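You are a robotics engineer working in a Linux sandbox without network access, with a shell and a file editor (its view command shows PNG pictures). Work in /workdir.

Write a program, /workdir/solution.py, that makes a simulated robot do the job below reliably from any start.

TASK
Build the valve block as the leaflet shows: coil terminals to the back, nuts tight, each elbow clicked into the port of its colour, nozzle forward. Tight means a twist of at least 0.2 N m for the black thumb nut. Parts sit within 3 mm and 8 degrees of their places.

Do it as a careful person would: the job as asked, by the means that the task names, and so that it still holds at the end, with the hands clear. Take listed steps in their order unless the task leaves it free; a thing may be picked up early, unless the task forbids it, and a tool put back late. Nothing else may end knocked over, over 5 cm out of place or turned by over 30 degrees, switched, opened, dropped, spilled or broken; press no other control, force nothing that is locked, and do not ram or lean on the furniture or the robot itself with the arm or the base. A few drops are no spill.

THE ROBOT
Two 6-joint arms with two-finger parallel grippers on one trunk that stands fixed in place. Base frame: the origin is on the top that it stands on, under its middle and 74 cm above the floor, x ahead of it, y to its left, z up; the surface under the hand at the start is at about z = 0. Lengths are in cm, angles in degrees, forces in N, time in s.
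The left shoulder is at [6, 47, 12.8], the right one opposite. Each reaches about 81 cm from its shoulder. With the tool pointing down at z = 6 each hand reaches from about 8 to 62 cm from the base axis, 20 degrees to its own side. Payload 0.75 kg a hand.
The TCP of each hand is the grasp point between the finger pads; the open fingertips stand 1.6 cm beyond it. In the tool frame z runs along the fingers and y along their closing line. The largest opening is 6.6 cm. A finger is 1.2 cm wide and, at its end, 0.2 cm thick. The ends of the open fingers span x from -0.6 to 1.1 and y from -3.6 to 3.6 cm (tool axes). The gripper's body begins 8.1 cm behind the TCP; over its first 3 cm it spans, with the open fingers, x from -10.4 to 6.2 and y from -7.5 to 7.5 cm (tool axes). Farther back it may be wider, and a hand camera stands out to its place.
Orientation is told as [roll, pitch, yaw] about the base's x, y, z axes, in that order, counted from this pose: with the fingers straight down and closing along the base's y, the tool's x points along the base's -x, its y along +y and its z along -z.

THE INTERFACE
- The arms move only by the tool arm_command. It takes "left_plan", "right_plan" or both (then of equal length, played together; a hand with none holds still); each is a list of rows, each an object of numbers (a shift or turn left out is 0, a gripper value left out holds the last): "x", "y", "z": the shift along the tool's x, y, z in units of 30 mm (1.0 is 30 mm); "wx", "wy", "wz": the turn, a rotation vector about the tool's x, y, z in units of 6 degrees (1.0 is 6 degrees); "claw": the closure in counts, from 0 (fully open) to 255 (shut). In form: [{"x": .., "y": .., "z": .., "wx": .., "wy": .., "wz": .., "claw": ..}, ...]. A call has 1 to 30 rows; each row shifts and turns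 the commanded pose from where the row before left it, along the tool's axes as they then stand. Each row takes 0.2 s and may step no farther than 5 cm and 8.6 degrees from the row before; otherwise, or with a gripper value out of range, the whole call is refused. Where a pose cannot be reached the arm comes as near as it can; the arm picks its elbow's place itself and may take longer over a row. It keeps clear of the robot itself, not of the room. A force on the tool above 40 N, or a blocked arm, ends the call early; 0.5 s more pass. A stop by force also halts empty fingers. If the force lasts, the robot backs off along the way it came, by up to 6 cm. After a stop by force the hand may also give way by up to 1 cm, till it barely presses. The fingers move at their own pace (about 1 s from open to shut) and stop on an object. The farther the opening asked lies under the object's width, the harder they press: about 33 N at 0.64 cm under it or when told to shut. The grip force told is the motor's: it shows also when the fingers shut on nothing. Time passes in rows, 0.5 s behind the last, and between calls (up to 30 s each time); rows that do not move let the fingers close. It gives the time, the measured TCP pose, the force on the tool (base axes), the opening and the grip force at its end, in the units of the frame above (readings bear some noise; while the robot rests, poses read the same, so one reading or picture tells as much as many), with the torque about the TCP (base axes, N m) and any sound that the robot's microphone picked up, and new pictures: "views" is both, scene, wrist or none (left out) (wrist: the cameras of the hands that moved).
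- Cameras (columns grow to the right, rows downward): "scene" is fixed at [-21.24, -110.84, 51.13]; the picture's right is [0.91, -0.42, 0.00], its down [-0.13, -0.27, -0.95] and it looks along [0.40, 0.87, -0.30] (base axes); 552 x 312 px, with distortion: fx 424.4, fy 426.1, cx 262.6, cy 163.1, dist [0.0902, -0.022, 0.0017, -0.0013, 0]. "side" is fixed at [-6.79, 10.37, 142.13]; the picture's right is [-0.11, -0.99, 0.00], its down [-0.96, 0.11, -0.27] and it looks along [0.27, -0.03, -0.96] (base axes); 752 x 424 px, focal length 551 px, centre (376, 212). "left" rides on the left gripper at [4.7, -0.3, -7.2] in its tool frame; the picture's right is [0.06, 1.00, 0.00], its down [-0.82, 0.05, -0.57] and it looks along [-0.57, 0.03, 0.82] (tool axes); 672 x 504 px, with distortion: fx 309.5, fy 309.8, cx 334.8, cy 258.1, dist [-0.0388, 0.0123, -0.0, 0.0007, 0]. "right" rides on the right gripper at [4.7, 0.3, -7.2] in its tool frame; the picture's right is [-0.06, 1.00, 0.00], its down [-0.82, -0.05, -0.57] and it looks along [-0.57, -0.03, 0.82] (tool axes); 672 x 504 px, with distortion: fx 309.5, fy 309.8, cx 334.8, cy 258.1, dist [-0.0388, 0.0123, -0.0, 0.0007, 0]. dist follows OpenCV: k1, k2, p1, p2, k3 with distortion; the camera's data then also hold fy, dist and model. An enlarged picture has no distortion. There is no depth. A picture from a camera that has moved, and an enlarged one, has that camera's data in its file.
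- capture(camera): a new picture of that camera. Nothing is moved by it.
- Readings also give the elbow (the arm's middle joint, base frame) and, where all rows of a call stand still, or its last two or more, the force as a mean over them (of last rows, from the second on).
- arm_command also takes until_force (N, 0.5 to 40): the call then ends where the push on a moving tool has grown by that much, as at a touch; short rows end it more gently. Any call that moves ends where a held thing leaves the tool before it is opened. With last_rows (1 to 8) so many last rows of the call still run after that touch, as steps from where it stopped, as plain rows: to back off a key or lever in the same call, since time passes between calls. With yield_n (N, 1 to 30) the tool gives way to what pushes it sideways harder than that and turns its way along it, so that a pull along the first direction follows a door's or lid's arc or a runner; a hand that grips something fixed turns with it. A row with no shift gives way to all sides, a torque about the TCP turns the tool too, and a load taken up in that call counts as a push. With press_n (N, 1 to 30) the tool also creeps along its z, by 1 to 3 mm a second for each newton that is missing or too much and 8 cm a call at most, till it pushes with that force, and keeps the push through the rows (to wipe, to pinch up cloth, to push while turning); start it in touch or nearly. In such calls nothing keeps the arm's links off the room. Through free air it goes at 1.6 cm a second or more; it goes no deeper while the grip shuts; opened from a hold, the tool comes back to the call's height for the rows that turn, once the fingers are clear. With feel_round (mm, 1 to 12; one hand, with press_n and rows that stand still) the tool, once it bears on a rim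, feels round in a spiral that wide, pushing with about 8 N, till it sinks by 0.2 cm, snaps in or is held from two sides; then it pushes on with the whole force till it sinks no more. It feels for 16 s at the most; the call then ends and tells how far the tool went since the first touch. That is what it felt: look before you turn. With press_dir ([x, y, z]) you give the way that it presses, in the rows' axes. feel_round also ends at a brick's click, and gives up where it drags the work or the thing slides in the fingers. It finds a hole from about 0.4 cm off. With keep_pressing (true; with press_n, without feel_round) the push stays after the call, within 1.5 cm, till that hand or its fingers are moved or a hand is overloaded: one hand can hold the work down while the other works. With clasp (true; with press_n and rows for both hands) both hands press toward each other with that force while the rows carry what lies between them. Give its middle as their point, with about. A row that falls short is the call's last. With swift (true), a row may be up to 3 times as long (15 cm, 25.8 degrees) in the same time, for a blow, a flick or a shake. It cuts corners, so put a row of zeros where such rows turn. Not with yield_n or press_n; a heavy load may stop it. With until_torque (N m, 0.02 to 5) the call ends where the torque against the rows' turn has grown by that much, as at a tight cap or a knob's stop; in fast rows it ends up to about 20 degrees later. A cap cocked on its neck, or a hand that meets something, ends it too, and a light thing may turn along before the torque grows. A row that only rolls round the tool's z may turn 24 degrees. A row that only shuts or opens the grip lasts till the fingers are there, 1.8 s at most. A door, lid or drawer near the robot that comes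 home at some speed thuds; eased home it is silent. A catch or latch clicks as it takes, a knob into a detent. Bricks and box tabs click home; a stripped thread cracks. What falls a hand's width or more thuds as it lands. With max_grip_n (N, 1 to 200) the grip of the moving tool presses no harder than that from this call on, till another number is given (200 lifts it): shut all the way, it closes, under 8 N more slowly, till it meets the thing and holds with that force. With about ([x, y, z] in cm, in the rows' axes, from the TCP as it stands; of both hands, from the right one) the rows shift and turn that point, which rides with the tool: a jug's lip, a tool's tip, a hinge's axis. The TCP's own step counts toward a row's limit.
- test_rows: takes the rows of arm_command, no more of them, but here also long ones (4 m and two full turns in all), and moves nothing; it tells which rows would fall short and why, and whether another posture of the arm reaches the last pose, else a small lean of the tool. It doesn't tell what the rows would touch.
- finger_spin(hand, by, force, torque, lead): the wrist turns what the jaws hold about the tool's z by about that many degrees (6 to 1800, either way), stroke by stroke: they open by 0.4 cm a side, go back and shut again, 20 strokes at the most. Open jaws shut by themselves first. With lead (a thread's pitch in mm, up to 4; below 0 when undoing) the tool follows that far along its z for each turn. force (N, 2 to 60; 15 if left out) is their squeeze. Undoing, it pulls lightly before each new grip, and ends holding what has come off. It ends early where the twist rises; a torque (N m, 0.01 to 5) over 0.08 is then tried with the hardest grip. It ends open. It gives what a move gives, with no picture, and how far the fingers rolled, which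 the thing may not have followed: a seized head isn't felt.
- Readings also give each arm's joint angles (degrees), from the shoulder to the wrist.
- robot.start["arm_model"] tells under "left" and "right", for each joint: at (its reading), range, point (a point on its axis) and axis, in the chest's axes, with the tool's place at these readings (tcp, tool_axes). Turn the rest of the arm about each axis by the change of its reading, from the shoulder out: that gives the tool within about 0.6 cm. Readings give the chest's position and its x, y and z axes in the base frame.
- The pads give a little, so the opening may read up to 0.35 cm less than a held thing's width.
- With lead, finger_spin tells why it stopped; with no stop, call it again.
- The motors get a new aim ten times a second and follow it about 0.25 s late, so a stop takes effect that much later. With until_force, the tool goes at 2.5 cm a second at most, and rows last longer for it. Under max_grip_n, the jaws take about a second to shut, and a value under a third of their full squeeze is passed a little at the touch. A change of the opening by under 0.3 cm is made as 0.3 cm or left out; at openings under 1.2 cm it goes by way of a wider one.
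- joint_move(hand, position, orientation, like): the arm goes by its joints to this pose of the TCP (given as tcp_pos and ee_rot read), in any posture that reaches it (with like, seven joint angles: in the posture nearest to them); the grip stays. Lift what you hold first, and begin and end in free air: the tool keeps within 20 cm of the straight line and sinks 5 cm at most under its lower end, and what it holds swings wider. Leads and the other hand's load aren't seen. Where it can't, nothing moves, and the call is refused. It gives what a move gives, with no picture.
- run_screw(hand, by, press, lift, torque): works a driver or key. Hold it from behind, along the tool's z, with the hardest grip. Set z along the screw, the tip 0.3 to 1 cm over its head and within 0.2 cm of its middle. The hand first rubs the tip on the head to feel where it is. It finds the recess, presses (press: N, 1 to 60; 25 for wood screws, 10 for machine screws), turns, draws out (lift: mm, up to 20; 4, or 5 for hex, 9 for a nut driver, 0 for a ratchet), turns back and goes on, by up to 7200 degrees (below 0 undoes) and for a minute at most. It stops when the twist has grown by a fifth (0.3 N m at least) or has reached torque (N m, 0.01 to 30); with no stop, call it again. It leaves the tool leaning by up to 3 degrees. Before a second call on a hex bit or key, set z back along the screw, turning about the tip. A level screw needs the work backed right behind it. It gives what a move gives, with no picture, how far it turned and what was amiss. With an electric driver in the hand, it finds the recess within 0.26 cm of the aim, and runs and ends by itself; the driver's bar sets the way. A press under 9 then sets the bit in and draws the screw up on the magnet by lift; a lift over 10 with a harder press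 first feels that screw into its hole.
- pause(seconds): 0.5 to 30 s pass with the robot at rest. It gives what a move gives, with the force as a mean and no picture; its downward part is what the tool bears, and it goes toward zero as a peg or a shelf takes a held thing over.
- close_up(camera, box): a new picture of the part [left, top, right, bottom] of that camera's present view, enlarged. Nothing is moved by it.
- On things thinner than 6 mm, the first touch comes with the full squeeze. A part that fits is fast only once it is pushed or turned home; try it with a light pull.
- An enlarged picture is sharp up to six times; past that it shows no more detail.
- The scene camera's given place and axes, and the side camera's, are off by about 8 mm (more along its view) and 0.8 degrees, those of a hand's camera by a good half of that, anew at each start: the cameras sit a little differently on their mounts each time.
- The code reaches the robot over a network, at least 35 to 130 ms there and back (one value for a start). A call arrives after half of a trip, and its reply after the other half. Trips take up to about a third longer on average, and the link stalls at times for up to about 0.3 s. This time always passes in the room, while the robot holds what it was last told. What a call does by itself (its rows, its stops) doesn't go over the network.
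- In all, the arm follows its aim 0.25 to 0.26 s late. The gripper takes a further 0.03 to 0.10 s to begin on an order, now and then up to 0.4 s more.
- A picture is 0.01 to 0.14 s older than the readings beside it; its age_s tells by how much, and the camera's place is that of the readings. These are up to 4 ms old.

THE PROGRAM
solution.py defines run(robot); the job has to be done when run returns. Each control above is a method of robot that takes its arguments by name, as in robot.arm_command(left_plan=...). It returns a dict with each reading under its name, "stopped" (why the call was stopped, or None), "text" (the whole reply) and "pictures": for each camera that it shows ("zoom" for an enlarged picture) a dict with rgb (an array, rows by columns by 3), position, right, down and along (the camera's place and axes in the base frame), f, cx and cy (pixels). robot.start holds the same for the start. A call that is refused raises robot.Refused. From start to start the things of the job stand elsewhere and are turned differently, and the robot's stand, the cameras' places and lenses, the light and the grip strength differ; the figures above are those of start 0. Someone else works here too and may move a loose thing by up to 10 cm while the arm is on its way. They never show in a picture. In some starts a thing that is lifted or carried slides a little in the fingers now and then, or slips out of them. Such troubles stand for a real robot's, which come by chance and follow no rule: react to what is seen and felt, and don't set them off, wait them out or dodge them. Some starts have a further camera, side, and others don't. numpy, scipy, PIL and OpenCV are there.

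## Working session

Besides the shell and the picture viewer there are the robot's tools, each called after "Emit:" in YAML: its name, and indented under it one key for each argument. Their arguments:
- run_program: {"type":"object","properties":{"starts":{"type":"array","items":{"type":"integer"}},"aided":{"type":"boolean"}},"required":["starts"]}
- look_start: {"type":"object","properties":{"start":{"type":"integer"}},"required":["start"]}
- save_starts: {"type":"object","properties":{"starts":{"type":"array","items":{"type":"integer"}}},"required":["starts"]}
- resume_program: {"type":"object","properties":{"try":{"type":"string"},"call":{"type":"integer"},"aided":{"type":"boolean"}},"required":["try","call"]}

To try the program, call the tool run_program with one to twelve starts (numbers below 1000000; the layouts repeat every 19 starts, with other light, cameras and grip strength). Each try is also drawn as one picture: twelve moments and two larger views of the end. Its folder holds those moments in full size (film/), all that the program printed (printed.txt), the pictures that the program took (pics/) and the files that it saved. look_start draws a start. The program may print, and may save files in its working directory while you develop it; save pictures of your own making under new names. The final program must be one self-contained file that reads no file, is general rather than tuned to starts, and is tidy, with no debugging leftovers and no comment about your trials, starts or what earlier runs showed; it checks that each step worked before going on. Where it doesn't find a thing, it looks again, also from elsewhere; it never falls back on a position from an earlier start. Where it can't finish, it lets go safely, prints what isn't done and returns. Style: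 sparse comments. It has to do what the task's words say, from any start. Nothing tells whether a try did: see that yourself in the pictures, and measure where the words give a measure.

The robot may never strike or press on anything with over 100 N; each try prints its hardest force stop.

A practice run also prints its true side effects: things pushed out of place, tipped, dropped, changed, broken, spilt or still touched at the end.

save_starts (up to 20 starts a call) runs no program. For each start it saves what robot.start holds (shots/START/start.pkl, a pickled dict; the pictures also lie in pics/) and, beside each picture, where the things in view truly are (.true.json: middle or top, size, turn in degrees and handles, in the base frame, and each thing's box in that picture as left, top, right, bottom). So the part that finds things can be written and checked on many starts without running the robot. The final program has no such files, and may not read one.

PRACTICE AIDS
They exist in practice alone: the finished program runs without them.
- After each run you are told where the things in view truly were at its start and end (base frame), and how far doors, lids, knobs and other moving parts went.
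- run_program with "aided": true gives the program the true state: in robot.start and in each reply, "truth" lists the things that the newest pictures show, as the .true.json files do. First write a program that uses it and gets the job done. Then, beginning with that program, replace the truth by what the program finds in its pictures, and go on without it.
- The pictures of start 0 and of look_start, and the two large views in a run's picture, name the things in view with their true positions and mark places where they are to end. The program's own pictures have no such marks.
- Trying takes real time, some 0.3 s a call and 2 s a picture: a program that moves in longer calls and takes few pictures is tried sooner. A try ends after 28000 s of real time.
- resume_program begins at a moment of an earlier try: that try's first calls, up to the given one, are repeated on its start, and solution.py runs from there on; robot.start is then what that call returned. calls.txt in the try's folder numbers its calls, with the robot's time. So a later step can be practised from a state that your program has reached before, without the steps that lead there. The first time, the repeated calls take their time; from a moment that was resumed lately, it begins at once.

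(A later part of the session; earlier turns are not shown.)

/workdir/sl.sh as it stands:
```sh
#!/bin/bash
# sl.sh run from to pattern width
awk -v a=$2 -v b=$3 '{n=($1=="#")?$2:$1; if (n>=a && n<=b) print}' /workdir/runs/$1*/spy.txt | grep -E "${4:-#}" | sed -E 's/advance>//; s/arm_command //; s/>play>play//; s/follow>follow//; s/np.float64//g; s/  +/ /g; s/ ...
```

Emit:
run_program:
  starts: [49,50,51,52,53,54,55,56,57,58,59,60]

```text
start 49: the program ran to its end; ended at 1351 s after 856 calls; force stops 0; side effects: none; picture: runs/055_start49/film.png
truly, at the start (base frame, cm): valve plunger middle [46.6, 35.0, 1.4], turned 166.0 degrees; valve coil middle [32.8, 16.5, 1.4], turned -161.0 degrees; valve plunger middle [23.9, 20.2, 1.4], turned -64.0 degrees; valve coil middle [32.2, 22.2, 1.4], turned -75.0 degrees; valve plunger middle [11.1, 15.8, 1.4], turned -144.0 degrees; valve coil middle [18.7, 17.0, 1.4], turned -76.0 degrees; valve plunger middle [17.4, 11.7, 1.4], turned 18.0 degrees; valve coil middle [22.9, 28.5, 1.4], turned -31.0 degrees; clamp bar middle [18.1, -6.4, 0.5], turned -86.0 degrees; red hose elbow middle [27.1, -29.5, 0.8], turned 86.0 degrees; yellow hose elbow middle [35.9, -47.6, 0.8], turned 169.0 degrees; green hose elbow middle [48.3, -38.1, 0.8], turned 111.0 degrees; blue hose elbow middle [31.5, -17.6, 0.8], turned 78.0 degrees; black thumb nut middle [47.3, -27.0, 0.8], turned -124.0 degrees; black thumb nut middle [20.2, -42.9, 0.8], turned -84.0 degrees; air manifold middle [31.4, 0.0, 4.6], turned -90.0 degrees
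truly, at the end (base frame, cm): valve plunger middle [31.9, -6.0, 4.4], turned 154.0 degrees; valve coil middle [32.1, 6.0, 4.4], turned -90.0 degrees; valve plunger middle [31.9, -2.0, 4.4], turned -54.0 degrees; valve coil middle [32.1, -2.0, 4.4], turned -92.0 degrees; valve plunger middle [31.9, 6.0, 4.4], turned 135.0 degrees; valve coil middle [32.1, 2.0, 4.4], turned -93.0 degrees; valve plunger middle [31.9, 2.0, 4.4], turned 54.0 degrees; valve coil middle [32.2, -6.0, 4.4], turned -90.0 degrees; clamp bar middle [31.9, 0.0, 6.2], turned -90.0 degrees; red hose elbow middle [27.8, 6.0, 3.3], turned -90.0 degrees; yellow hose elbow middle [27.8, 2.0, 3.3], turned -90.0 degrees; green hose elbow middle [27.8, -2.0, 3.3], turned -90.0 degrees; blue hose elbow middle [27.8, -6.0, 3.3], turned -90.0 degrees; black thumb nut middle [31.9, -9.6, 7.5], turned -136.0 degrees; black thumb nut middle [31.9, 9.6, 7.4], turned 20.0 degrees; air fitting middle [48.2, 52.2, 1.2], turned -94.0 degrees
The valve block is built.
856 calls; 1 events: 252 coil is not where it was

start 50: the program ran to its end; ended at 1709 s after 1045 calls; force stops 1, the hardest at 40 N; side effects: none; picture: runs/055_start50/film.png
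truly, at the start (base frame, cm): valve plunger middle [29.1, 14.9, 1.4], turned -174.0 degrees; valve coil middle [35.5, 22.7, 1.4], turned -91.0 degrees; valve plunger middle [42.0, 38.5, 1.4], turned -35.0 degrees; valve coil middle [36.4, 28.0, 1.4], turned -83.0 degrees; valve plunger middle [26.1, -1.2, 1.4], turned -63.0 degrees; valve coil middle [19.9, 18.1, 1.4], turned -13.0 degrees; valve plunger middle [19.8, 22.3, 1.4], turned -57.0 degrees; valve coil middle [29.4, 31.1, 1.4], turned -64.0 degrees; clamp bar middle [49.7, 5.1, 0.5], turned 88.0 degrees; red hose elbow middle [60.9, -20.1, 0.8], turned 148.0 degrees; yellow hose elbow middle [53.2, -18.0, 0.8], turned -28.0 degrees; green hose elbow middle [54.7, -31.6, 0.8], turned -46.0 degrees; blue hose elbow middle [60.9, -30.6, 0.8], turned 100.0 degrees; black thumb nut middle [28.6, -15.9, 0.8], turned 71.0 degrees; black thumb nut middle [35.1, -20.2, 0.8], turned -163.0 degrees; air manifold middle [41.4, 0.0, 4.6], turned -90.0 degrees
truly, at the end (base frame, cm): valve coil middle [42.2, 5.9, 4.4], turned -92.0 degrees; valve plunger middle [41.9, -2.0, 4.4], turned -80.0 degrees; valve coil middle [42.1, -2.0, 4.4], turned -88.0 degrees; valve coil middle [42.2, 2.0, 4.4], turned -93.0 degrees; valve coil middle [42.2, -6.0, 4.4], turned -88.0 degrees; clamp bar middle [41.9, 0.0, 6.2], turned 90.0 degrees; red hose elbow middle [37.8, 6.0, 3.3], turned -90.0 degrees; yellow hose elbow middle [37.8, 2.0, 3.3], turned -90.0 degrees; green hose elbow middle [37.8, -2.0, 3.3], turned -90.0 degrees; blue hose elbow middle [37.8, -6.0, 3.3], turned -89.0 degrees; black thumb nut middle [41.9, -9.6, 7.5], turned 54.0 degrees; black thumb nut middle [41.9, 9.6, 7.4], turned 2.0 degrees
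The valve block is built.
1045 calls; 7 events: 408 STUCK; 434 STUCK; 464 STUCK; 467 bar does not go in; 467 there is nowhere to put bar; 753 STUCK

start 51: the program ran to its end; ended at 1404 s after 871 calls; force stops 0; side effects: none; picture: runs/055_start51/film.png
truly, at the start (base frame, cm): valve plunger middle [33.6, 23.0, 1.4], turned -9.0 degrees; valve coil middle [50.4, 6.9, 1.4], turned 153.0 degrees; valve plunger middle [35.6, 30.2, 1.4], turned -109.0 degrees; valve coil middle [20.8, 29.8, 1.4], turned -65.0 degrees; valve plunger middle [28.4, 17.8, 1.4], turned 58.0 degrees; valve coil middle [22.1, 19.1, 1.4], turned -130.0 degrees; valve plunger middle [26.9, 9.4, 1.4], turned 103.0 degrees; valve coil middle [28.8, 37.9, 1.4], turned -91.0 degrees; clamp bar middle [32.1, 0.9, 0.5], turned -96.0 degrees; red hose elbow middle [32.0, -33.7, 0.8], turned 83.0 degrees; yellow hose elbow middle [58.5, -39.9, 0.8], turned -7.0 degrees; green hose elbow middle [48.0, -38.2, 0.8], turned -28.0 degrees; blue hose elbow middle [24.4, -15.8, 0.8], turned 7.0 degrees; black thumb nut middle [30.4, -22.8, 0.8], turned 110.0 degrees; black thumb nut middle [50.4, -5.5, 0.8], turned -9.0 degrees; air manifold middle [41.4, 0.0, 4.6], turned -90.0 degrees
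truly, at the end (base frame, cm): valve coil middle [42.2, 6.0, 4.4], turned -90.0 degrees; valve coil middle [42.2, -6.0, 4.4], turned -90.0 degrees; valve coil middle [42.2, 2.0, 4.4], turned -90.0 degrees; valve coil middle [42.2, -2.0, 4.4], turned -92.0 degrees; clamp bar middle [41.9, 0.1, 6.2], turned -90.0 degrees; red hose elbow middle [37.8, 6.0, 3.3], turned -90.0 degrees; yellow hose elbow middle [37.8, 2.0, 3.3], turned -90.0 degrees; green hose elbow middle [37.8, -2.0, 3.3], turned -90.0 degrees; blue hose elbow middle [37.8, -6.0, 3.3], turned -90.0 degrees; black thumb nut middle [41.9, 9.6, 7.4], turned -85.0 degrees; black thumb nut middle [41.9, -9.6, 7.5], turned 141.0 degrees
The valve block is built.
871 calls; 0 events:

start 52: the program ran to its end; ended at 1352 s after 852 calls; force stops 0; side effects: none; picture: runs/055_start52/film.png
truly, at the start (base frame, cm): valve plunger middle [26.2, 22.5, 1.4], turned -178.0 degrees; valve coil middle [10.0, 11.8, 1.4], turned -68.0 degrees; valve plunger middle [30.3, 22.4, 1.4], turned 43.0 degrees; valve coil middle [42.7, 31.9, 1.4], turned -177.0 degrees; valve plunger middle [27.6, 17.0, 1.4], turned 37.0 degrees; valve coil middle [23.2, 13.3, 1.4], turned -11.0 degrees; valve plunger middle [31.7, 18.9, 1.4], turned 16.0 degrees; valve coil middle [4.6, 18.2, 1.4], turned -130.0 degrees; clamp bar middle [17.6, -2.0, 0.5], turned -112.0 degrees; red hose elbow middle [36.5, -17.9, 1.3], turned 86.0 degrees; yellow hose elbow middle [43.7, -26.9, 0.8], turned -167.0 degrees; green hose elbow middle [37.2, -41.8, 0.8], turned 21.0 degrees; blue hose elbow middle [50.2, -39.0, 0.8], turned -165.0 degrees; black thumb nut middle [25.0, -23.4, 0.8], turned 137.0 degrees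; black thumb nut middle [19.6, -33.9, 0.8], turned -146.0 degrees; air manifold middle [31.4, 0.0, 4.6], turned -90.0 degrees
truly, at the end (base frame, cm): valve coil middle [32.2, 2.0, 4.4], turned -90.0 degrees; valve coil middle [32.1, -2.0, 4.4], turned -93.0 degrees; valve coil middle [32.1, -6.0, 4.4], turned -90.0 degrees; valve coil middle [32.1, 6.0, 4.4], turned -88.0 degrees; clamp bar middle [31.8, 0.0, 6.2], turned -90.0 degrees; red hose elbow middle [27.8, 6.0, 3.3], turned -90.0 degrees; yellow hose elbow middle [27.8, 2.0, 3.3], turned -90.0 degrees; green hose elbow middle [27.8, -2.0, 3.3], turned -90.0 degrees; blue hose elbow middle [27.8, -6.0, 3.3], turned -90.0 degrees; black thumb nut middle [31.9, -9.6, 7.5], turned 92.0 degrees; black thumb nut middle [31.9, 9.6, 7.4], turned -159.0 degrees; air fitting middle [48.2, 52.2, 1.2], turned -94.0 degrees; hex bolt middle [51.5, -51.7, 0.9], turned -89.0 degrees; parts bin middle [55.0, 55.0, 4.3], turned -92.0 degrees; hex bolt middle [56.0, -51.6, 0.9], turned -89.0 degrees; parts bin middle [55.0, -55.0, 4.3], turned -88.0 degrees
The valve block is built.
852 calls; 0 events:

start 53: the program ran to its end; ended at 1379 s after 883 calls; force stops 0; side effects: none; picture: runs/055_start53/film.png
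truly, at the start (base frame, cm): valve plunger middle [17.6, 27.1, 1.4], turned -7.0 degrees; valve coil middle [35.4, 9.6, 1.4], turned 160.0 degrees; valve plunger middle [27.6, 33.4, 1.4], turned 138.0 degrees; valve coil middle [35.5, 15.4, 1.4], turned 8.0 degrees; valve plunger middle [28.0, 44.8, 1.4], turned 132.0 degrees; valve coil middle [28.4, 20.8, 1.4], turned 4.0 degrees; valve plunger middle [4.8, 10.0, 1.4], turned -45.0 degrees; valve coil middle [26.4, 28.2, 1.4], turned 143.0 degrees; clamp bar middle [12.0, 10.3, 0.5], turned -92.0 degrees; red hose elbow middle [36.6, -20.4, 0.8], turned 35.0 degrees; yellow hose elbow middle [34.2, -3.7, 0.8], turned -54.0 degrees; green hose elbow middle [35.1, -10.9, 0.8], turned 96.0 degrees; blue hose elbow middle [38.1, -29.8, 0.8], turned -120.0 degrees; black thumb nut middle [9.9, -6.8, 0.8], turned 139.0 degrees; black thumb nut middle [19.7, -12.4, 0.8], turned 163.0 degrees; air manifold middle [26.4, 5.0, 4.6], turned -90.0 degrees
truly, at the end (base frame, cm): valve plunger middle [26.9, 7.0, 4.4], turned 28.0 degrees; valve coil middle [27.2, 11.0, 4.4], turned -90.0 degrees; valve plunger middle [26.9, 11.0, 4.4], turned 157.0 degrees; valve coil middle [27.2, -1.0, 4.4], turned -89.0 degrees; valve plunger middle [26.9, -1.0, 4.4], turned 125.0 degrees; valve coil middle [27.1, 3.0, 4.4], turned -90.0 degrees; valve coil middle [27.2, 7.0, 4.4], turned -90.0 degrees; clamp bar middle [26.9, 5.0, 6.2], turned -90.0 degrees; red hose elbow middle [22.8, 11.0, 3.3], turned -90.0 degrees; yellow hose elbow middle [22.8, 7.0, 3.3], turned -90.0 degrees; green hose elbow middle [22.8, 3.0, 3.3], turned -90.0 degrees; blue hose elbow middle [22.8, -1.0, 3.3], turned -90.0 degrees; black thumb nut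 middle [26.9, -4.6, 7.5], turned 174.0 degrees; black thumb nut middle [26.9, 14.6, 7.4], turned 59.0 degrees; hex bolt middle [46.5, -46.7, 0.9], turned -89.0 degrees; air fitting middle [43.2, 57.2, 1.2], turned -94.0 degrees
The valve block is built.
883 calls; 0 events:

start 54: the program ran to its end; ended at 1354 s after 840 calls; force stops 0; side effects: none; picture: runs/055_start54/film.png
truly, at the start (base frame, cm): valve plunger middle [37.0, 40.2, 1.4], turned -171.0 degrees; valve coil middle [46.0, 17.4, 1.4], turned -151.0 degrees; valve plunger middle [44.6, 1.7, 1.4], turned 127.0 degrees; valve coil middle [47.4, 33.7, 1.4], turned -107.0 degrees; valve plunger middle [39.9, 36.0, 1.4], turned -128.0 degrees; valve coil middle [26.6, 31.0, 1.4], turned 82.0 degrees; valve plunger middle [28.1, 23.6, 1.4], turned -89.0 degrees; valve coil middle [28.0, 41.3, 1.4], turned 174.0 degrees; clamp bar middle [24.4, 4.2, 0.5], turned -113.0 degrees; red hose elbow middle [54.5, -32.9, 0.8], turned -141.0 degrees; yellow hose elbow middle [35.1, -12.3, 0.8], turned 112.0 degrees; green hose elbow middle [41.7, -29.1, 2.2], turned -90.0 degrees; blue hose elbow middle [41.7, -20.3, 2.2], turned -90.0 degrees; black thumb nut middle [28.7, -17.3, 0.8], turned 112.0 degrees; black thumb nut middle [21.6, -29.4, 0.8], turned 15.0 degrees; air manifold middle [36.4, 5.0, 4.6], turned -90.0 degrees
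truly, at the end (base frame, cm): valve plunger middle [36.9, -1.0, 4.4], turned -167.0 degrees; valve coil middle [37.2, 6.9, 4.4], turned -90.0 degrees; valve plunger middle [36.9, 7.0, 4.4], turned 147.0 degrees; valve coil middle [37.2, -1.0, 4.4], turned -92.0 degrees; valve plunger middle [36.9, 3.0, 4.4], turned -129.0 degrees; valve coil middle [37.1, 11.0, 4.4], turned -91.0 degrees; valve plunger middle [36.9, 10.9, 4.4], turned -62.0 degrees; valve coil middle [37.2, 2.9, 4.4], turned -90.0 degrees; clamp bar middle [36.9, 4.9, 6.2], turned -90.0 degrees; red hose elbow middle [32.8, 11.0, 3.3], turned -90.0 degrees; yellow hose elbow middle [32.8, 7.0, 3.3], turned -90.0 degrees; green hose elbow middle [32.8, 3.0, 3.3], turned -90.0 degrees; blue hose elbow middle [32.8, -1.0, 3.3], turned -90.0 degrees; black thumb nut middle [36.9, 14.6, 7.4], turned 24.0 degrees; black thumb nut middle [36.9, -4.6, 7.5], turned -8.0 degrees; hex bolt middle [56.5, -46.7, 0.9], turned -89.0 degrees
The valve block is built.
840 calls; 0 events:

start 55: the program ran to its end; ended at 1352 s after 852 calls; force stops 0; side effects: none; picture: runs/055_start55/film.png
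truly, at the start (base frame, cm): valve plunger middle [22.1, 24.0, 1.4], turned -155.0 degrees; valve coil middle [17.7, 19.5, 1.4], turned 103.0 degrees; valve plunger middle [25.3, 21.7, 1.4], turned -151.0 degrees; valve coil middle [21.1, 31.4, 1.4], turned -85.0 degrees; valve plunger middle [9.1, 31.1, 1.4], turned 173.0 degrees; valve coil middle [4.7, 19.2, 1.4], turned -149.0 degrees; valve plunger middle [51.3, 38.0, 1.4], turned -59.0 degrees; valve coil middle [20.3, 37.2, 1.4], turned -28.0 degrees; clamp bar middle [0.0, -15.6, 0.5], turned -34.0 degrees; red hose elbow middle [27.0, -14.8, 0.8], turned 168.0 degrees; yellow hose elbow middle [46.7, -19.9, 0.8], turned -81.0 degrees; green hose elbow middle [25.2, -28.5, 0.8], turned -123.0 degrees; blue hose elbow middle [31.7, -20.3, 2.2], turned -90.0 degrees; black thumb nut middle [26.1, -22.3, 0.8], turned -52.0 degrees; black thumb nut middle [21.1, -41.5, 0.8], turned -174.0 degrees; leaflet middle [48.0, 8.5, 13.3], turned -84.0 degrees
truly, at the end (base frame, cm): valve coil middle [27.2, -1.0, 4.4], turned -90.0 degrees; valve coil middle [27.1, 7.0, 4.4], turned -90.0 degrees; valve coil middle [27.1, 11.0, 4.4], turned -90.0 degrees; valve coil middle [27.2, 3.0, 4.4], turned -90.0 degrees; clamp bar middle [26.9, 5.1, 6.2], turned -90.0 degrees; red hose elbow middle [22.8, 11.0, 3.3], turned -90.0 degrees; yellow hose elbow middle [22.8, 7.0, 3.3], turned -90.0 degrees; green hose elbow middle [22.8, 3.0, 3.3], turned -90.0 degrees; blue hose elbow middle [22.8, -1.0, 3.3], turned -90.0 degrees; black thumb nut middle [26.9, -4.6, 7.5], turned -94.0 degrees; black thumb nut middle [26.9, 14.6, 7.4], turned -165.0 degrees; hex bolt middle [46.5, -46.7, 0.9], turned -89.0 degrees; air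 fitting middle [43.2, 57.2, 1.2], turned -94.0 degrees; parts bin middle [50.0, -50.0, 4.3], turned -88.0 degrees; hex bolt middle [51.1, -46.5, 0.9], turned -89.0 degrees; hex bolt middle [53.2, -46.4, 0.9], turned -86.0 degrees
The valve block is built.
852 calls; 0 events:

start 56: the program ran to its end; ended at 1484 s after 906 calls; force stops 0; side effects: none; picture: runs/055_start56/film.png
truly, at the start (base frame, cm): valve plunger middle [10.5, 20.3, 1.4], turned -61.0 degrees; valve coil middle [19.5, 21.9, 1.4], turned 44.0 degrees; valve plunger middle [28.7, 11.3, 1.4], turned 133.0 degrees; valve coil middle [39.7, 27.6, 1.4], turned -136.0 degrees; valve plunger middle [23.5, 35.2, 1.4], turned 153.0 degrees; valve coil middle [4.5, 12.2, 1.4], turned -140.0 degrees; valve plunger middle [29.5, -6.2, 1.4], turned -28.0 degrees; valve coil middle [12.2, 31.6, 1.4], turned -138.0 degrees; clamp bar middle [8.0, -5.1, 0.5], turned -87.0 degrees; red hose elbow middle [26.2, -17.4, 1.3], turned 163.0 degrees; yellow hose elbow middle [29.4, -11.8, 0.8], turned 5.0 degrees; green hose elbow middle [35.8, -25.9, 0.8], turned 5.0 degrees; blue hose elbow middle [20.9, -24.2, 0.8], turned -69.0 degrees; black thumb nut middle [13.7, -0.8, 0.8], turned 53.0 degrees; black thumb nut middle [12.2, -28.9, 0.8], turned 102.0 degrees; leaflet middle [44.5, 1.3, 13.3], turned -89.0 degrees
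truly, at the end (base frame, cm): valve plunger middle [21.9, 2.0, 4.4], turned -107.0 degrees; valve coil middle [22.1, 2.0, 4.4], turned -89.0 degrees; valve plunger middle [21.9, 6.0, 4.4], turned -121.0 degrees; valve coil middle [22.1, -2.0, 4.4], turned -90.0 degrees; valve plunger middle [21.9, -2.0, 4.4], turned 169.0 degrees; valve coil middle [22.2, -6.0, 4.4], turned -91.0 degrees; valve plunger middle [21.9, -6.0, 4.4], turned -129.0 degrees; valve coil middle [22.1, 6.0, 4.4], turned -90.0 degrees; clamp bar middle [21.9, 0.0, 6.2], turned -90.0 degrees; red hose elbow middle [17.8, 6.0, 3.3], turned -90.0 degrees; yellow hose elbow middle [17.8, 2.0, 3.3], turned -90.0 degrees; green hose elbow middle [17.8, -2.0, 3.3], turned -90.0 degrees; blue hose elbow middle [17.8, -6.0, 3.3], turned -90.0 degrees; black thumb nut middle [21.9, -9.6, 7.5], turned 96.0 degrees; black thumb nut middle [21.9, 9.6, 7.4], turned 138.0 degrees; hex bolt middle [41.5, -51.7, 0.9], turned -89.0 degrees
The valve block is built.
906 calls; 1 events: 724 gone

start 57: the program ran to its end; ended at 1415 s after 870 calls; force stops 0; side effects: none; picture: runs/055_start57/film.png
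truly, at the start (base frame, cm): valve plunger middle [29.2, 14.9, 1.4], turned 38.0 degrees; valve coil middle [49.2, -6.2, 1.4], turned -152.0 degrees; valve plunger middle [48.5, 14.1, 1.4], turned -91.0 degrees; valve coil middle [55.4, 30.0, 1.4], turned 125.0 degrees; valve plunger middle [29.8, 37.2, 1.4], turned -23.0 degrees; valve coil middle [35.8, 22.6, 1.4], turned -157.0 degrees; valve plunger middle [17.1, 24.6, 1.4], turned 27.0 degrees; valve coil middle [38.7, 38.6, 1.4], turned -12.0 degrees; clamp bar middle [30.1, -8.4, 0.5], turned -101.0 degrees; red hose elbow middle [62.5, -23.8, 0.8], turned 105.0 degrees; yellow hose elbow middle [57.6, -23.6, 0.8], turned 4.0 degrees; green hose elbow middle [49.3, -12.8, 0.8], turned -136.0 degrees; blue hose elbow middle [53.6, -31.9, 0.8], turned -179.0 degrees; black thumb nut middle [49.4, 7.1, 0.8], turned -166.0 degrees; black thumb nut middle [40.1, -23.9, 0.8], turned -166.0 degrees; air manifold middle [41.4, 0.0, 4.6], turned -90.0 degrees
truly, at the end (base frame, cm): valve coil middle [42.2, -6.0, 4.4], turned -90.0 degrees; valve coil middle [42.2, 6.0, 4.4], turned -90.0 degrees; valve coil middle [42.2, -2.0, 4.4], turned -90.0 degrees; valve coil middle [42.2, 2.0, 4.4], turned -91.0 degrees; clamp bar middle [41.9, 0.0, 6.2], turned -90.0 degrees; red hose elbow middle [37.8, 6.0, 3.3], turned -90.0 degrees; yellow hose elbow middle [37.8, 2.0, 3.3], turned -90.0 degrees; green hose elbow middle [37.8, -2.0, 3.3], turned -89.0 degrees; blue hose elbow middle [37.8, -6.0, 3.3], turned -90.0 degrees; black thumb nut middle [41.9, 9.6, 7.4], turned -123.0 degrees; black thumb nut middle [41.9, -9.6, 7.5], turned 175.0 degrees
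The valve block is built.
870 calls; 2 events: 269 coil is not where it was; 303 gone

start 58: the program ran to its end; ended at 1288 s after 809 calls; force stops 0; side effects: none; picture: runs/055_start58/film.png
truly, at the start (base frame, cm): valve plunger middle [26.5, 33.8, 1.4], turned -108.0 degrees; valve coil middle [25.3, 18.4, 1.4], turned -55.0 degrees; valve plunger middle [30.5, 39.3, 1.4], turned 126.0 degrees; valve coil middle [31.3, 15.9, 1.4], turned -78.0 degrees; valve plunger middle [15.7, 8.2, 1.4], turned 39.0 degrees; valve coil middle [23.6, 27.7, 1.4], turned 110.0 degrees; valve plunger middle [21.3, 22.9, 1.4], turned 137.0 degrees; valve coil middle [12.1, 33.2, 1.4], turned 133.0 degrees; clamp bar middle [21.4, -1.9, 0.5], turned -97.0 degrees; red hose elbow middle [50.0, -24.5, 0.8], turned -163.0 degrees; yellow hose elbow middle [28.2, -18.5, 0.8], turned 64.0 degrees; green hose elbow middle [29.3, -39.4, 0.8], turned 141.0 degrees; blue hose elbow middle [46.0, -31.2, 0.8], turned 111.0 degrees; black thumb nut middle [31.2, -26.2, 0.8], turned -132.0 degrees; black thumb nut middle [23.0, -22.1, 0.8], turned -179.0 degrees; air manifold middle [31.4, 0.0, 4.6], turned -90.0 degrees
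truly, at the end (base frame, cm): valve coil middle [32.2, -6.0, 4.4], turned -90.0 degrees; valve plunger middle [31.9, -6.0, 4.4], turned 80.0 degrees; valve coil middle [32.2, 2.0, 4.4], turned -90.0 degrees; valve plunger middle [31.9, 6.0, 4.4], turned 100.0 degrees; valve coil middle [32.2, 6.0, 4.4], turned -90.0 degrees; valve plunger middle [31.9, 2.0, 4.4], turned 171.0 degrees; valve coil middle [32.2, -2.0, 4.4], turned -93.0 degrees; clamp bar middle [31.9, 0.0, 6.2], turned -90.0 degrees; red hose elbow middle [27.8, 6.0, 3.3], turned -90.0 degrees; yellow hose elbow middle [27.8, 2.0, 3.3], turned -90.0 degrees; green hose elbow middle [27.8, -2.0, 3.3], turned -90.0 degrees; blue hose elbow middle [27.8, -6.0, 3.3], turned -90.0 degrees; black thumb nut middle [31.9, 9.6, 7.4], turned 156.0 degrees; black thumb nut middle [31.9, -9.6, 7.5], turned 139.0 degrees; air fitting middle [48.2, 52.2, 1.2], turned -94.0 degrees; hex bolt middle [51.5, -51.7, 0.9], turned -89.0 degrees
The valve block is built.
809 calls; 0 events:

start 59: the program ran to its end; ended at 1415 s after 911 calls; force stops 0; side effects: none; picture: runs/055_start59/film.png
truly, at the start (base frame, cm): valve plunger middle [24.6, 10.4, 1.4], turned 168.0 degrees; valve coil middle [34.9, -11.0, 1.4], turned -54.0 degrees; valve plunger middle [20.2, 16.3, 1.4], turned 32.0 degrees; valve coil middle [9.2, 16.4, 1.4], turned -28.0 degrees; valve plunger middle [49.2, 13.3, 1.4], turned 25.0 degrees; valve coil middle [21.9, 5.6, 1.4], turned -63.0 degrees; valve plunger middle [13.7, 12.9, 1.4], turned -172.0 degrees; valve coil middle [18.2, 32.0, 1.4], turned -63.0 degrees; clamp bar middle [15.5, -14.6, 0.5], turned -103.0 degrees; red hose elbow middle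 [29.2, -55.3, 0.8], turned -174.0 degrees; yellow hose elbow middle [34.5, -20.7, 0.8], turned 69.0 degrees; green hose elbow middle [20.4, -52.2, 0.8], turned 118.0 degrees; blue hose elbow middle [41.4, -37.6, 0.8], turned 42.0 degrees; black thumb nut middle [2.1, -11.4, 0.8], turned 26.0 degrees; black thumb nut middle [21.8, -32.4, 0.8], turned 87.0 degrees; air fitting middle [43.2, 42.2, 1.2], turned -94.0 degrees
truly, at the end (base frame, cm): valve coil middle [27.1, -12.0, 4.4], turned -90.0 degrees; valve coil middle [27.2, -4.0, 4.4], turned -90.0 degrees; valve coil middle [27.2, -8.0, 4.4], turned -90.0 degrees; valve coil middle [27.1, -16.0, 4.4], turned -91.0 degrees; clamp bar middle [26.9, -10.0, 6.2], turned -90.0 degrees; red hose elbow middle [22.8, -4.0, 3.3], turned -89.0 degrees; yellow hose elbow middle [22.8, -8.0, 3.3], turned -90.0 degrees; green hose elbow middle [22.8, -12.0, 3.3], turned -90.0 degrees; blue hose elbow middle [22.8, -16.0, 3.3], turned -90.0 degrees; black thumb nut middle [26.9, -0.4, 7.4], turned -80.0 degrees; black thumb nut middle [26.9, -19.6, 7.5], turned 86.0 degrees; air fitting middle [43.2, 42.2, 1.2], turned -94.0 degrees; parts bin middle [50.0, 45.0, 4.3], turned -92.0 degrees; air manifold middle [26.4, -10.0, 4.6], turned -90.0 degrees; air fitting middle [49.2, 48.2, 1.2], turned -95.0 degrees; air fitting middle [54.9, 41.7, 1.2], turned -91.0 degrees
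The valve block is built.
911 calls; 2 events: 343 coil is not where it was; 346 gone

start 60: the program ran to its end; ended at 1464 s after 858 calls; force stops 0; side effects: none; picture: runs/055_start60/film.png
truly, at the start (base frame, cm): valve plunger middle [42.4, 28.8, 1.4], turned -81.0 degrees; valve coil middle [49.4, 19.6, 1.4], turned -127.0 degrees; valve plunger middle [53.3, 41.0, 1.4], turned -23.0 degrees; valve coil middle [38.6, 34.8, 1.4], turned -4.0 degrees; valve plunger middle [31.3, 29.0, 1.4], turned 172.0 degrees; valve coil middle [38.1, 27.2, 1.4], turned 130.0 degrees; valve plunger middle [17.5, 18.5, 1.4], turned -102.0 degrees; valve coil middle [27.9, 36.9, 1.4], turned -19.0 degrees; clamp bar middle [27.4, 13.6, 0.5], turned -108.0 degrees; red hose elbow middle [43.6, -34.1, 0.8], turned 86.0 degrees; yellow hose elbow middle [30.8, -19.8, 0.8], turned 28.0 degrees; green hose elbow middle [53.1, -20.9, 0.8], turned -142.0 degrees; blue hose elbow middle [39.2, -11.6, 0.8], turned -59.0 degrees; black thumb nut middle [23.6, -2.1, 0.8], turned -142.0 degrees; black thumb nut middle [38.6, -19.1, 0.8], turned -71.0 degrees; air manifold middle [41.4, 10.0, 4.6], turned -90.0 degrees
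truly, at the end (base frame, cm): valve coil middle [42.2, 16.0, 4.4], turned -90.0 degrees; valve coil middle [42.2, 8.0, 4.4], turned -93.0 degrees; valve coil middle [42.2, 4.0, 4.4], turned -90.0 degrees; valve coil middle [42.1, 12.0, 4.4], turned -90.0 degrees; clamp bar middle [41.9, 10.0, 6.2], turned -90.0 degrees; red hose elbow middle [37.8, 16.0, 3.3], turned -90.0 degrees; yellow hose elbow middle [37.8, 12.0, 3.3], turned -90.0 degrees; green hose elbow middle [37.8, 8.0, 3.3], turned -90.0 degrees; blue hose elbow middle [37.8, 4.0, 3.3], turned -90.0 degrees; black thumb nut middle [41.9, 19.6, 7.4], turned 109.0 degrees; black thumb nut middle [41.9, 0.4, 7.5], turned -108.0 degrees; air manifold middle [41.4, 10.0, 4.6], turned -90.0 degrees
The valve block is built.
858 calls; 4 events: 115 gone; 271 coil is not where it was; 666 BINDS; 669 BINDS
```

```bash
cd /workdir; ./sl.sh 055_start50 375 520 '#' 420
```

```text
 # 375 released 3.62 [ 0.5 -1.3 -2.8]
 # 376 left bar 0.77 [0.05 0.12] [ 0.14 0.22 0.05 0.2 0.18 0.12 -0. ] [0.77]
 # 376 === checkpoint bar
 # 378 pick left cost 2.92 tilt 5.0 width 2.2 4.0 True True
 # 379 hover 0.84 [ 0.12 0.25 0.04 0.27 0.12 0.09 -0. ]
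 # 384 gripped [ 0.1 0.02 0.07 0.03 0.02 -0.41] 2.11 2.2 [-0.4 0.9 0.2]
 # 386 in hand 0.78 [-0.16 0.01 -0.01 -0.04 -0.14 0.17 0. ]
 # 388 put final [41.69 0.01 5.9 ] 2.5 0.0
 # 389 in hand 0.72 [ 0. -0. -0.01 0. 0.11 0.03 -0. ]
 # 390 target 0.03 118 [-0.03 -0.04 0.01 0. 0.01 0.09 -0. ]
 # 408 STUCK 0: 1.7 -1.1 0.24 -3.9 F1; 0: -0.0 -0.1 0.16 -11.7 F2; 0: 6.6 0.2 0.64 -14.2 F9; 0: 4.5 -0.1 0.22 -13.6 F11; 1: 4.2 0.1 0.09 -13.5 F12; 2: 4.1 0.5 0.36 -13.5 F10; 3: 2.8 0.7 0.34 -12.9 F13; 4: 8.2 3.8 0.80 -17.6 F13; 5: 10.0 5.2 0.79 -19.4 F11; 6: 9.6 5.6 0.92 -18.6 F14;
 # 411 slid? 0.37 0.41 [ 0.23 0.01 0.06 -0.43 2.34 -1.25]
 # 411 in hand 0.37 [-0.06 0.03 0.15 -0.04 -0.51 -0.86 0. ]
 # 412 target 0.55 104 [ 0.34 -0.05 -0.01 -0.05 -0.13 -0.23 0. ]
 # 434 STUCK 0: 5.1 5.9 0.61 -1.3 F-2; 0: 5.3 0.1 0.70 -2.4 F5; 1: 4.1 -0.3 0.58 -2.7 F3; 1: 1.9 -0.0 0.43 -3.3 F3; 1: 0.8 -1.6 0.30 -5.5 F2; 1: 0.4 -0.4 -0.16 -13.6 F4; 1: 0.9 -0.4 -0.22 -18.3 F8; 1: 0.8 -0.4 -0.21 -18.3 F9; 2: 0.7 -0.3 -0.13 -18.6 F12; 3: 0.2 -0.4 -0.41 -19.0 F12; 4: 0.5 -1.0 0.18 -19.8 F15; 5: 0.3 -0.5 0.00 -20.5 F14; 6: 0.0 -0.2 -0.02 -20.8 F12;
 # 437 slid? 0.42 0.42 [ 0.06 0.03 -0.25 -1.19 2.46 -1.25]
 # 437 in hand 0.69 [-0.12 -0.04 -0.18 -0.22 2.8 -0.6 -0. ]
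 # 438 target 0.83 87 [ 0.09 -0.04 0.05 -0.11 -0.03 -1.25 -0. ]
 # 464 STUCK 0: 3.9 3.5 0.44 5.0 F0; 0: 3.6 2.1 0.46 5.6 F-0; 0: 3.3 1.5 -0.02 5.9 F7; 1: -1.1 -2.0 -0.37 0.8 F2; 1: -1.0 -2.0 -0.36 0.2 F2; 1: 0.2 -1.9 -0.28 -2.6 F2; 1: 0.9 -1.6 -0.14 -6.3 F5; 1: 0.6 -0.1 0.00 -10.2 F6; 1: 0.7 0.1 0.06 -13.6 F6; 1: 1.1 0.1 0.19 -16.5 F12; 1: 1.1 0.1 0.19 -16.6 F11; 2: 1.1 0.2 0.37 -16.7 F7; 2: 1.1 0.2 0.37 -16.7 F12; 3: 0.8 0.1 -0.22 -16.8 F14; 4: 0.6 0.5 0.34 -16.9 F12; 5: -0.3 1.
 # 467 slid? 0.18 0.41 [ 0.04 -0.05 -0.19 0.27 11.86 1.29]
 # 467 in hand 0.41 [-0.04 -0.01 -0.06 0.06 -0.49 0.1 -0. ]
 # 467 TROUBLE the bar does not go in
 # 467 TROUBLE there is nowhere to put the bar
 # 471 target 0.97 257 [ 0.02 0.02 -0. 0.13 0.25 -0.09 -0. ]
 # 471 left bar 0.18 [0.56 1.85] [ 0.11 0.06 0.56 1.13 -0.07 1.85 -0. ] [0.18 0.16]
 # 474 target 0.95 264 [-0.01 0.05 -0.03 0.07 0.09 -0.01 0. ]
 # 474 left bar 0.23 [0.62 0.05] [ 0.07 -0.02 0.12 0.56 0.21 0.05 -0. ] [0.23 0.23]
 # 477 === checkpoint bar
 # 481 inspect bar [33.6 0.36 0.45] 0.85/0.91/0.0 0.62/0.91/0.0 0.20/0.09/0.0 0.18/0.09/0.0 0.14/0.06/0.0 [-0.11 -0.12 0.01 0.08 0.63 -1.14 -0. ]
 # 486 pick right cost 5.91 tilt 5.08 width 2.2 3.2 True True
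 # 487 hover 0.88 [-0.04 0. 0.03 -0.06 -0.01 -0.02 -0. ]
 # 492 gripped [0.14 0.04 0.05 0.25 0.27 0.02] 2.11 2.2 [-2.1 -3.2 -0.2]
 # 494 in hand 0.78 [ 0.08 -0.02 0. 0.04 0.15 -0.06 -0. ]
 # 496 put final [41.69 0.01 5.9 ] 2.5 0.0
 # 497 in hand 0.73 [ 0.02 0.01 -0.04 -0.12 0.21 0.05 -0. ]
 # 498 target 0.92 109 [-0.01 0.03 -0.01 0.03 0. -0.09 0. ]
 # 504 INSERTED 0: -0.4 0.1 -0.14 -3.9 F-1; 0: 0.1 -0.5 -0.18 -17.1 F-2; 0: 0.5 0.0 -0.15 -23.8 F-0; 0.12
 # 507 released 3.62 [ 0.3 -0.2 -2.5]
 # 508 target 0.81 196 [-0.05 0.03 0.03 0.06 0.13 -0.04 -0. ]
 # 508 left bar 0.68 [ 0.04 -0.01] [ 0.01 0.05 -0.46 0.01 0.2 -0.01 0. ] [0.68 0.68]
 # 508 === checkpoint nut
 # 512 inspect nut [ 28.29 -15.8 0.75] 0.86/0.73/0.0 [-0.02 0.02 -0.01 -0.29 0.23 1.45 0. ]
 # 514 pick right cost 0.71 tilt 0.37 width 2.6 4.4 True True
 # 515 hover 0.76 [ 0. -0.01 -0. -0.48 0.45 -0.46 0. ]
 # 518 gripped [-0.13 -0.03 0.01 0.04 -0.02 0.12] 2.64 2.6 [1.3 2. 7.4]
 # 520 in hand 0.54 [-0.04 0. -0.04 -0.15 -0.19 -0.21 -0. ]
```

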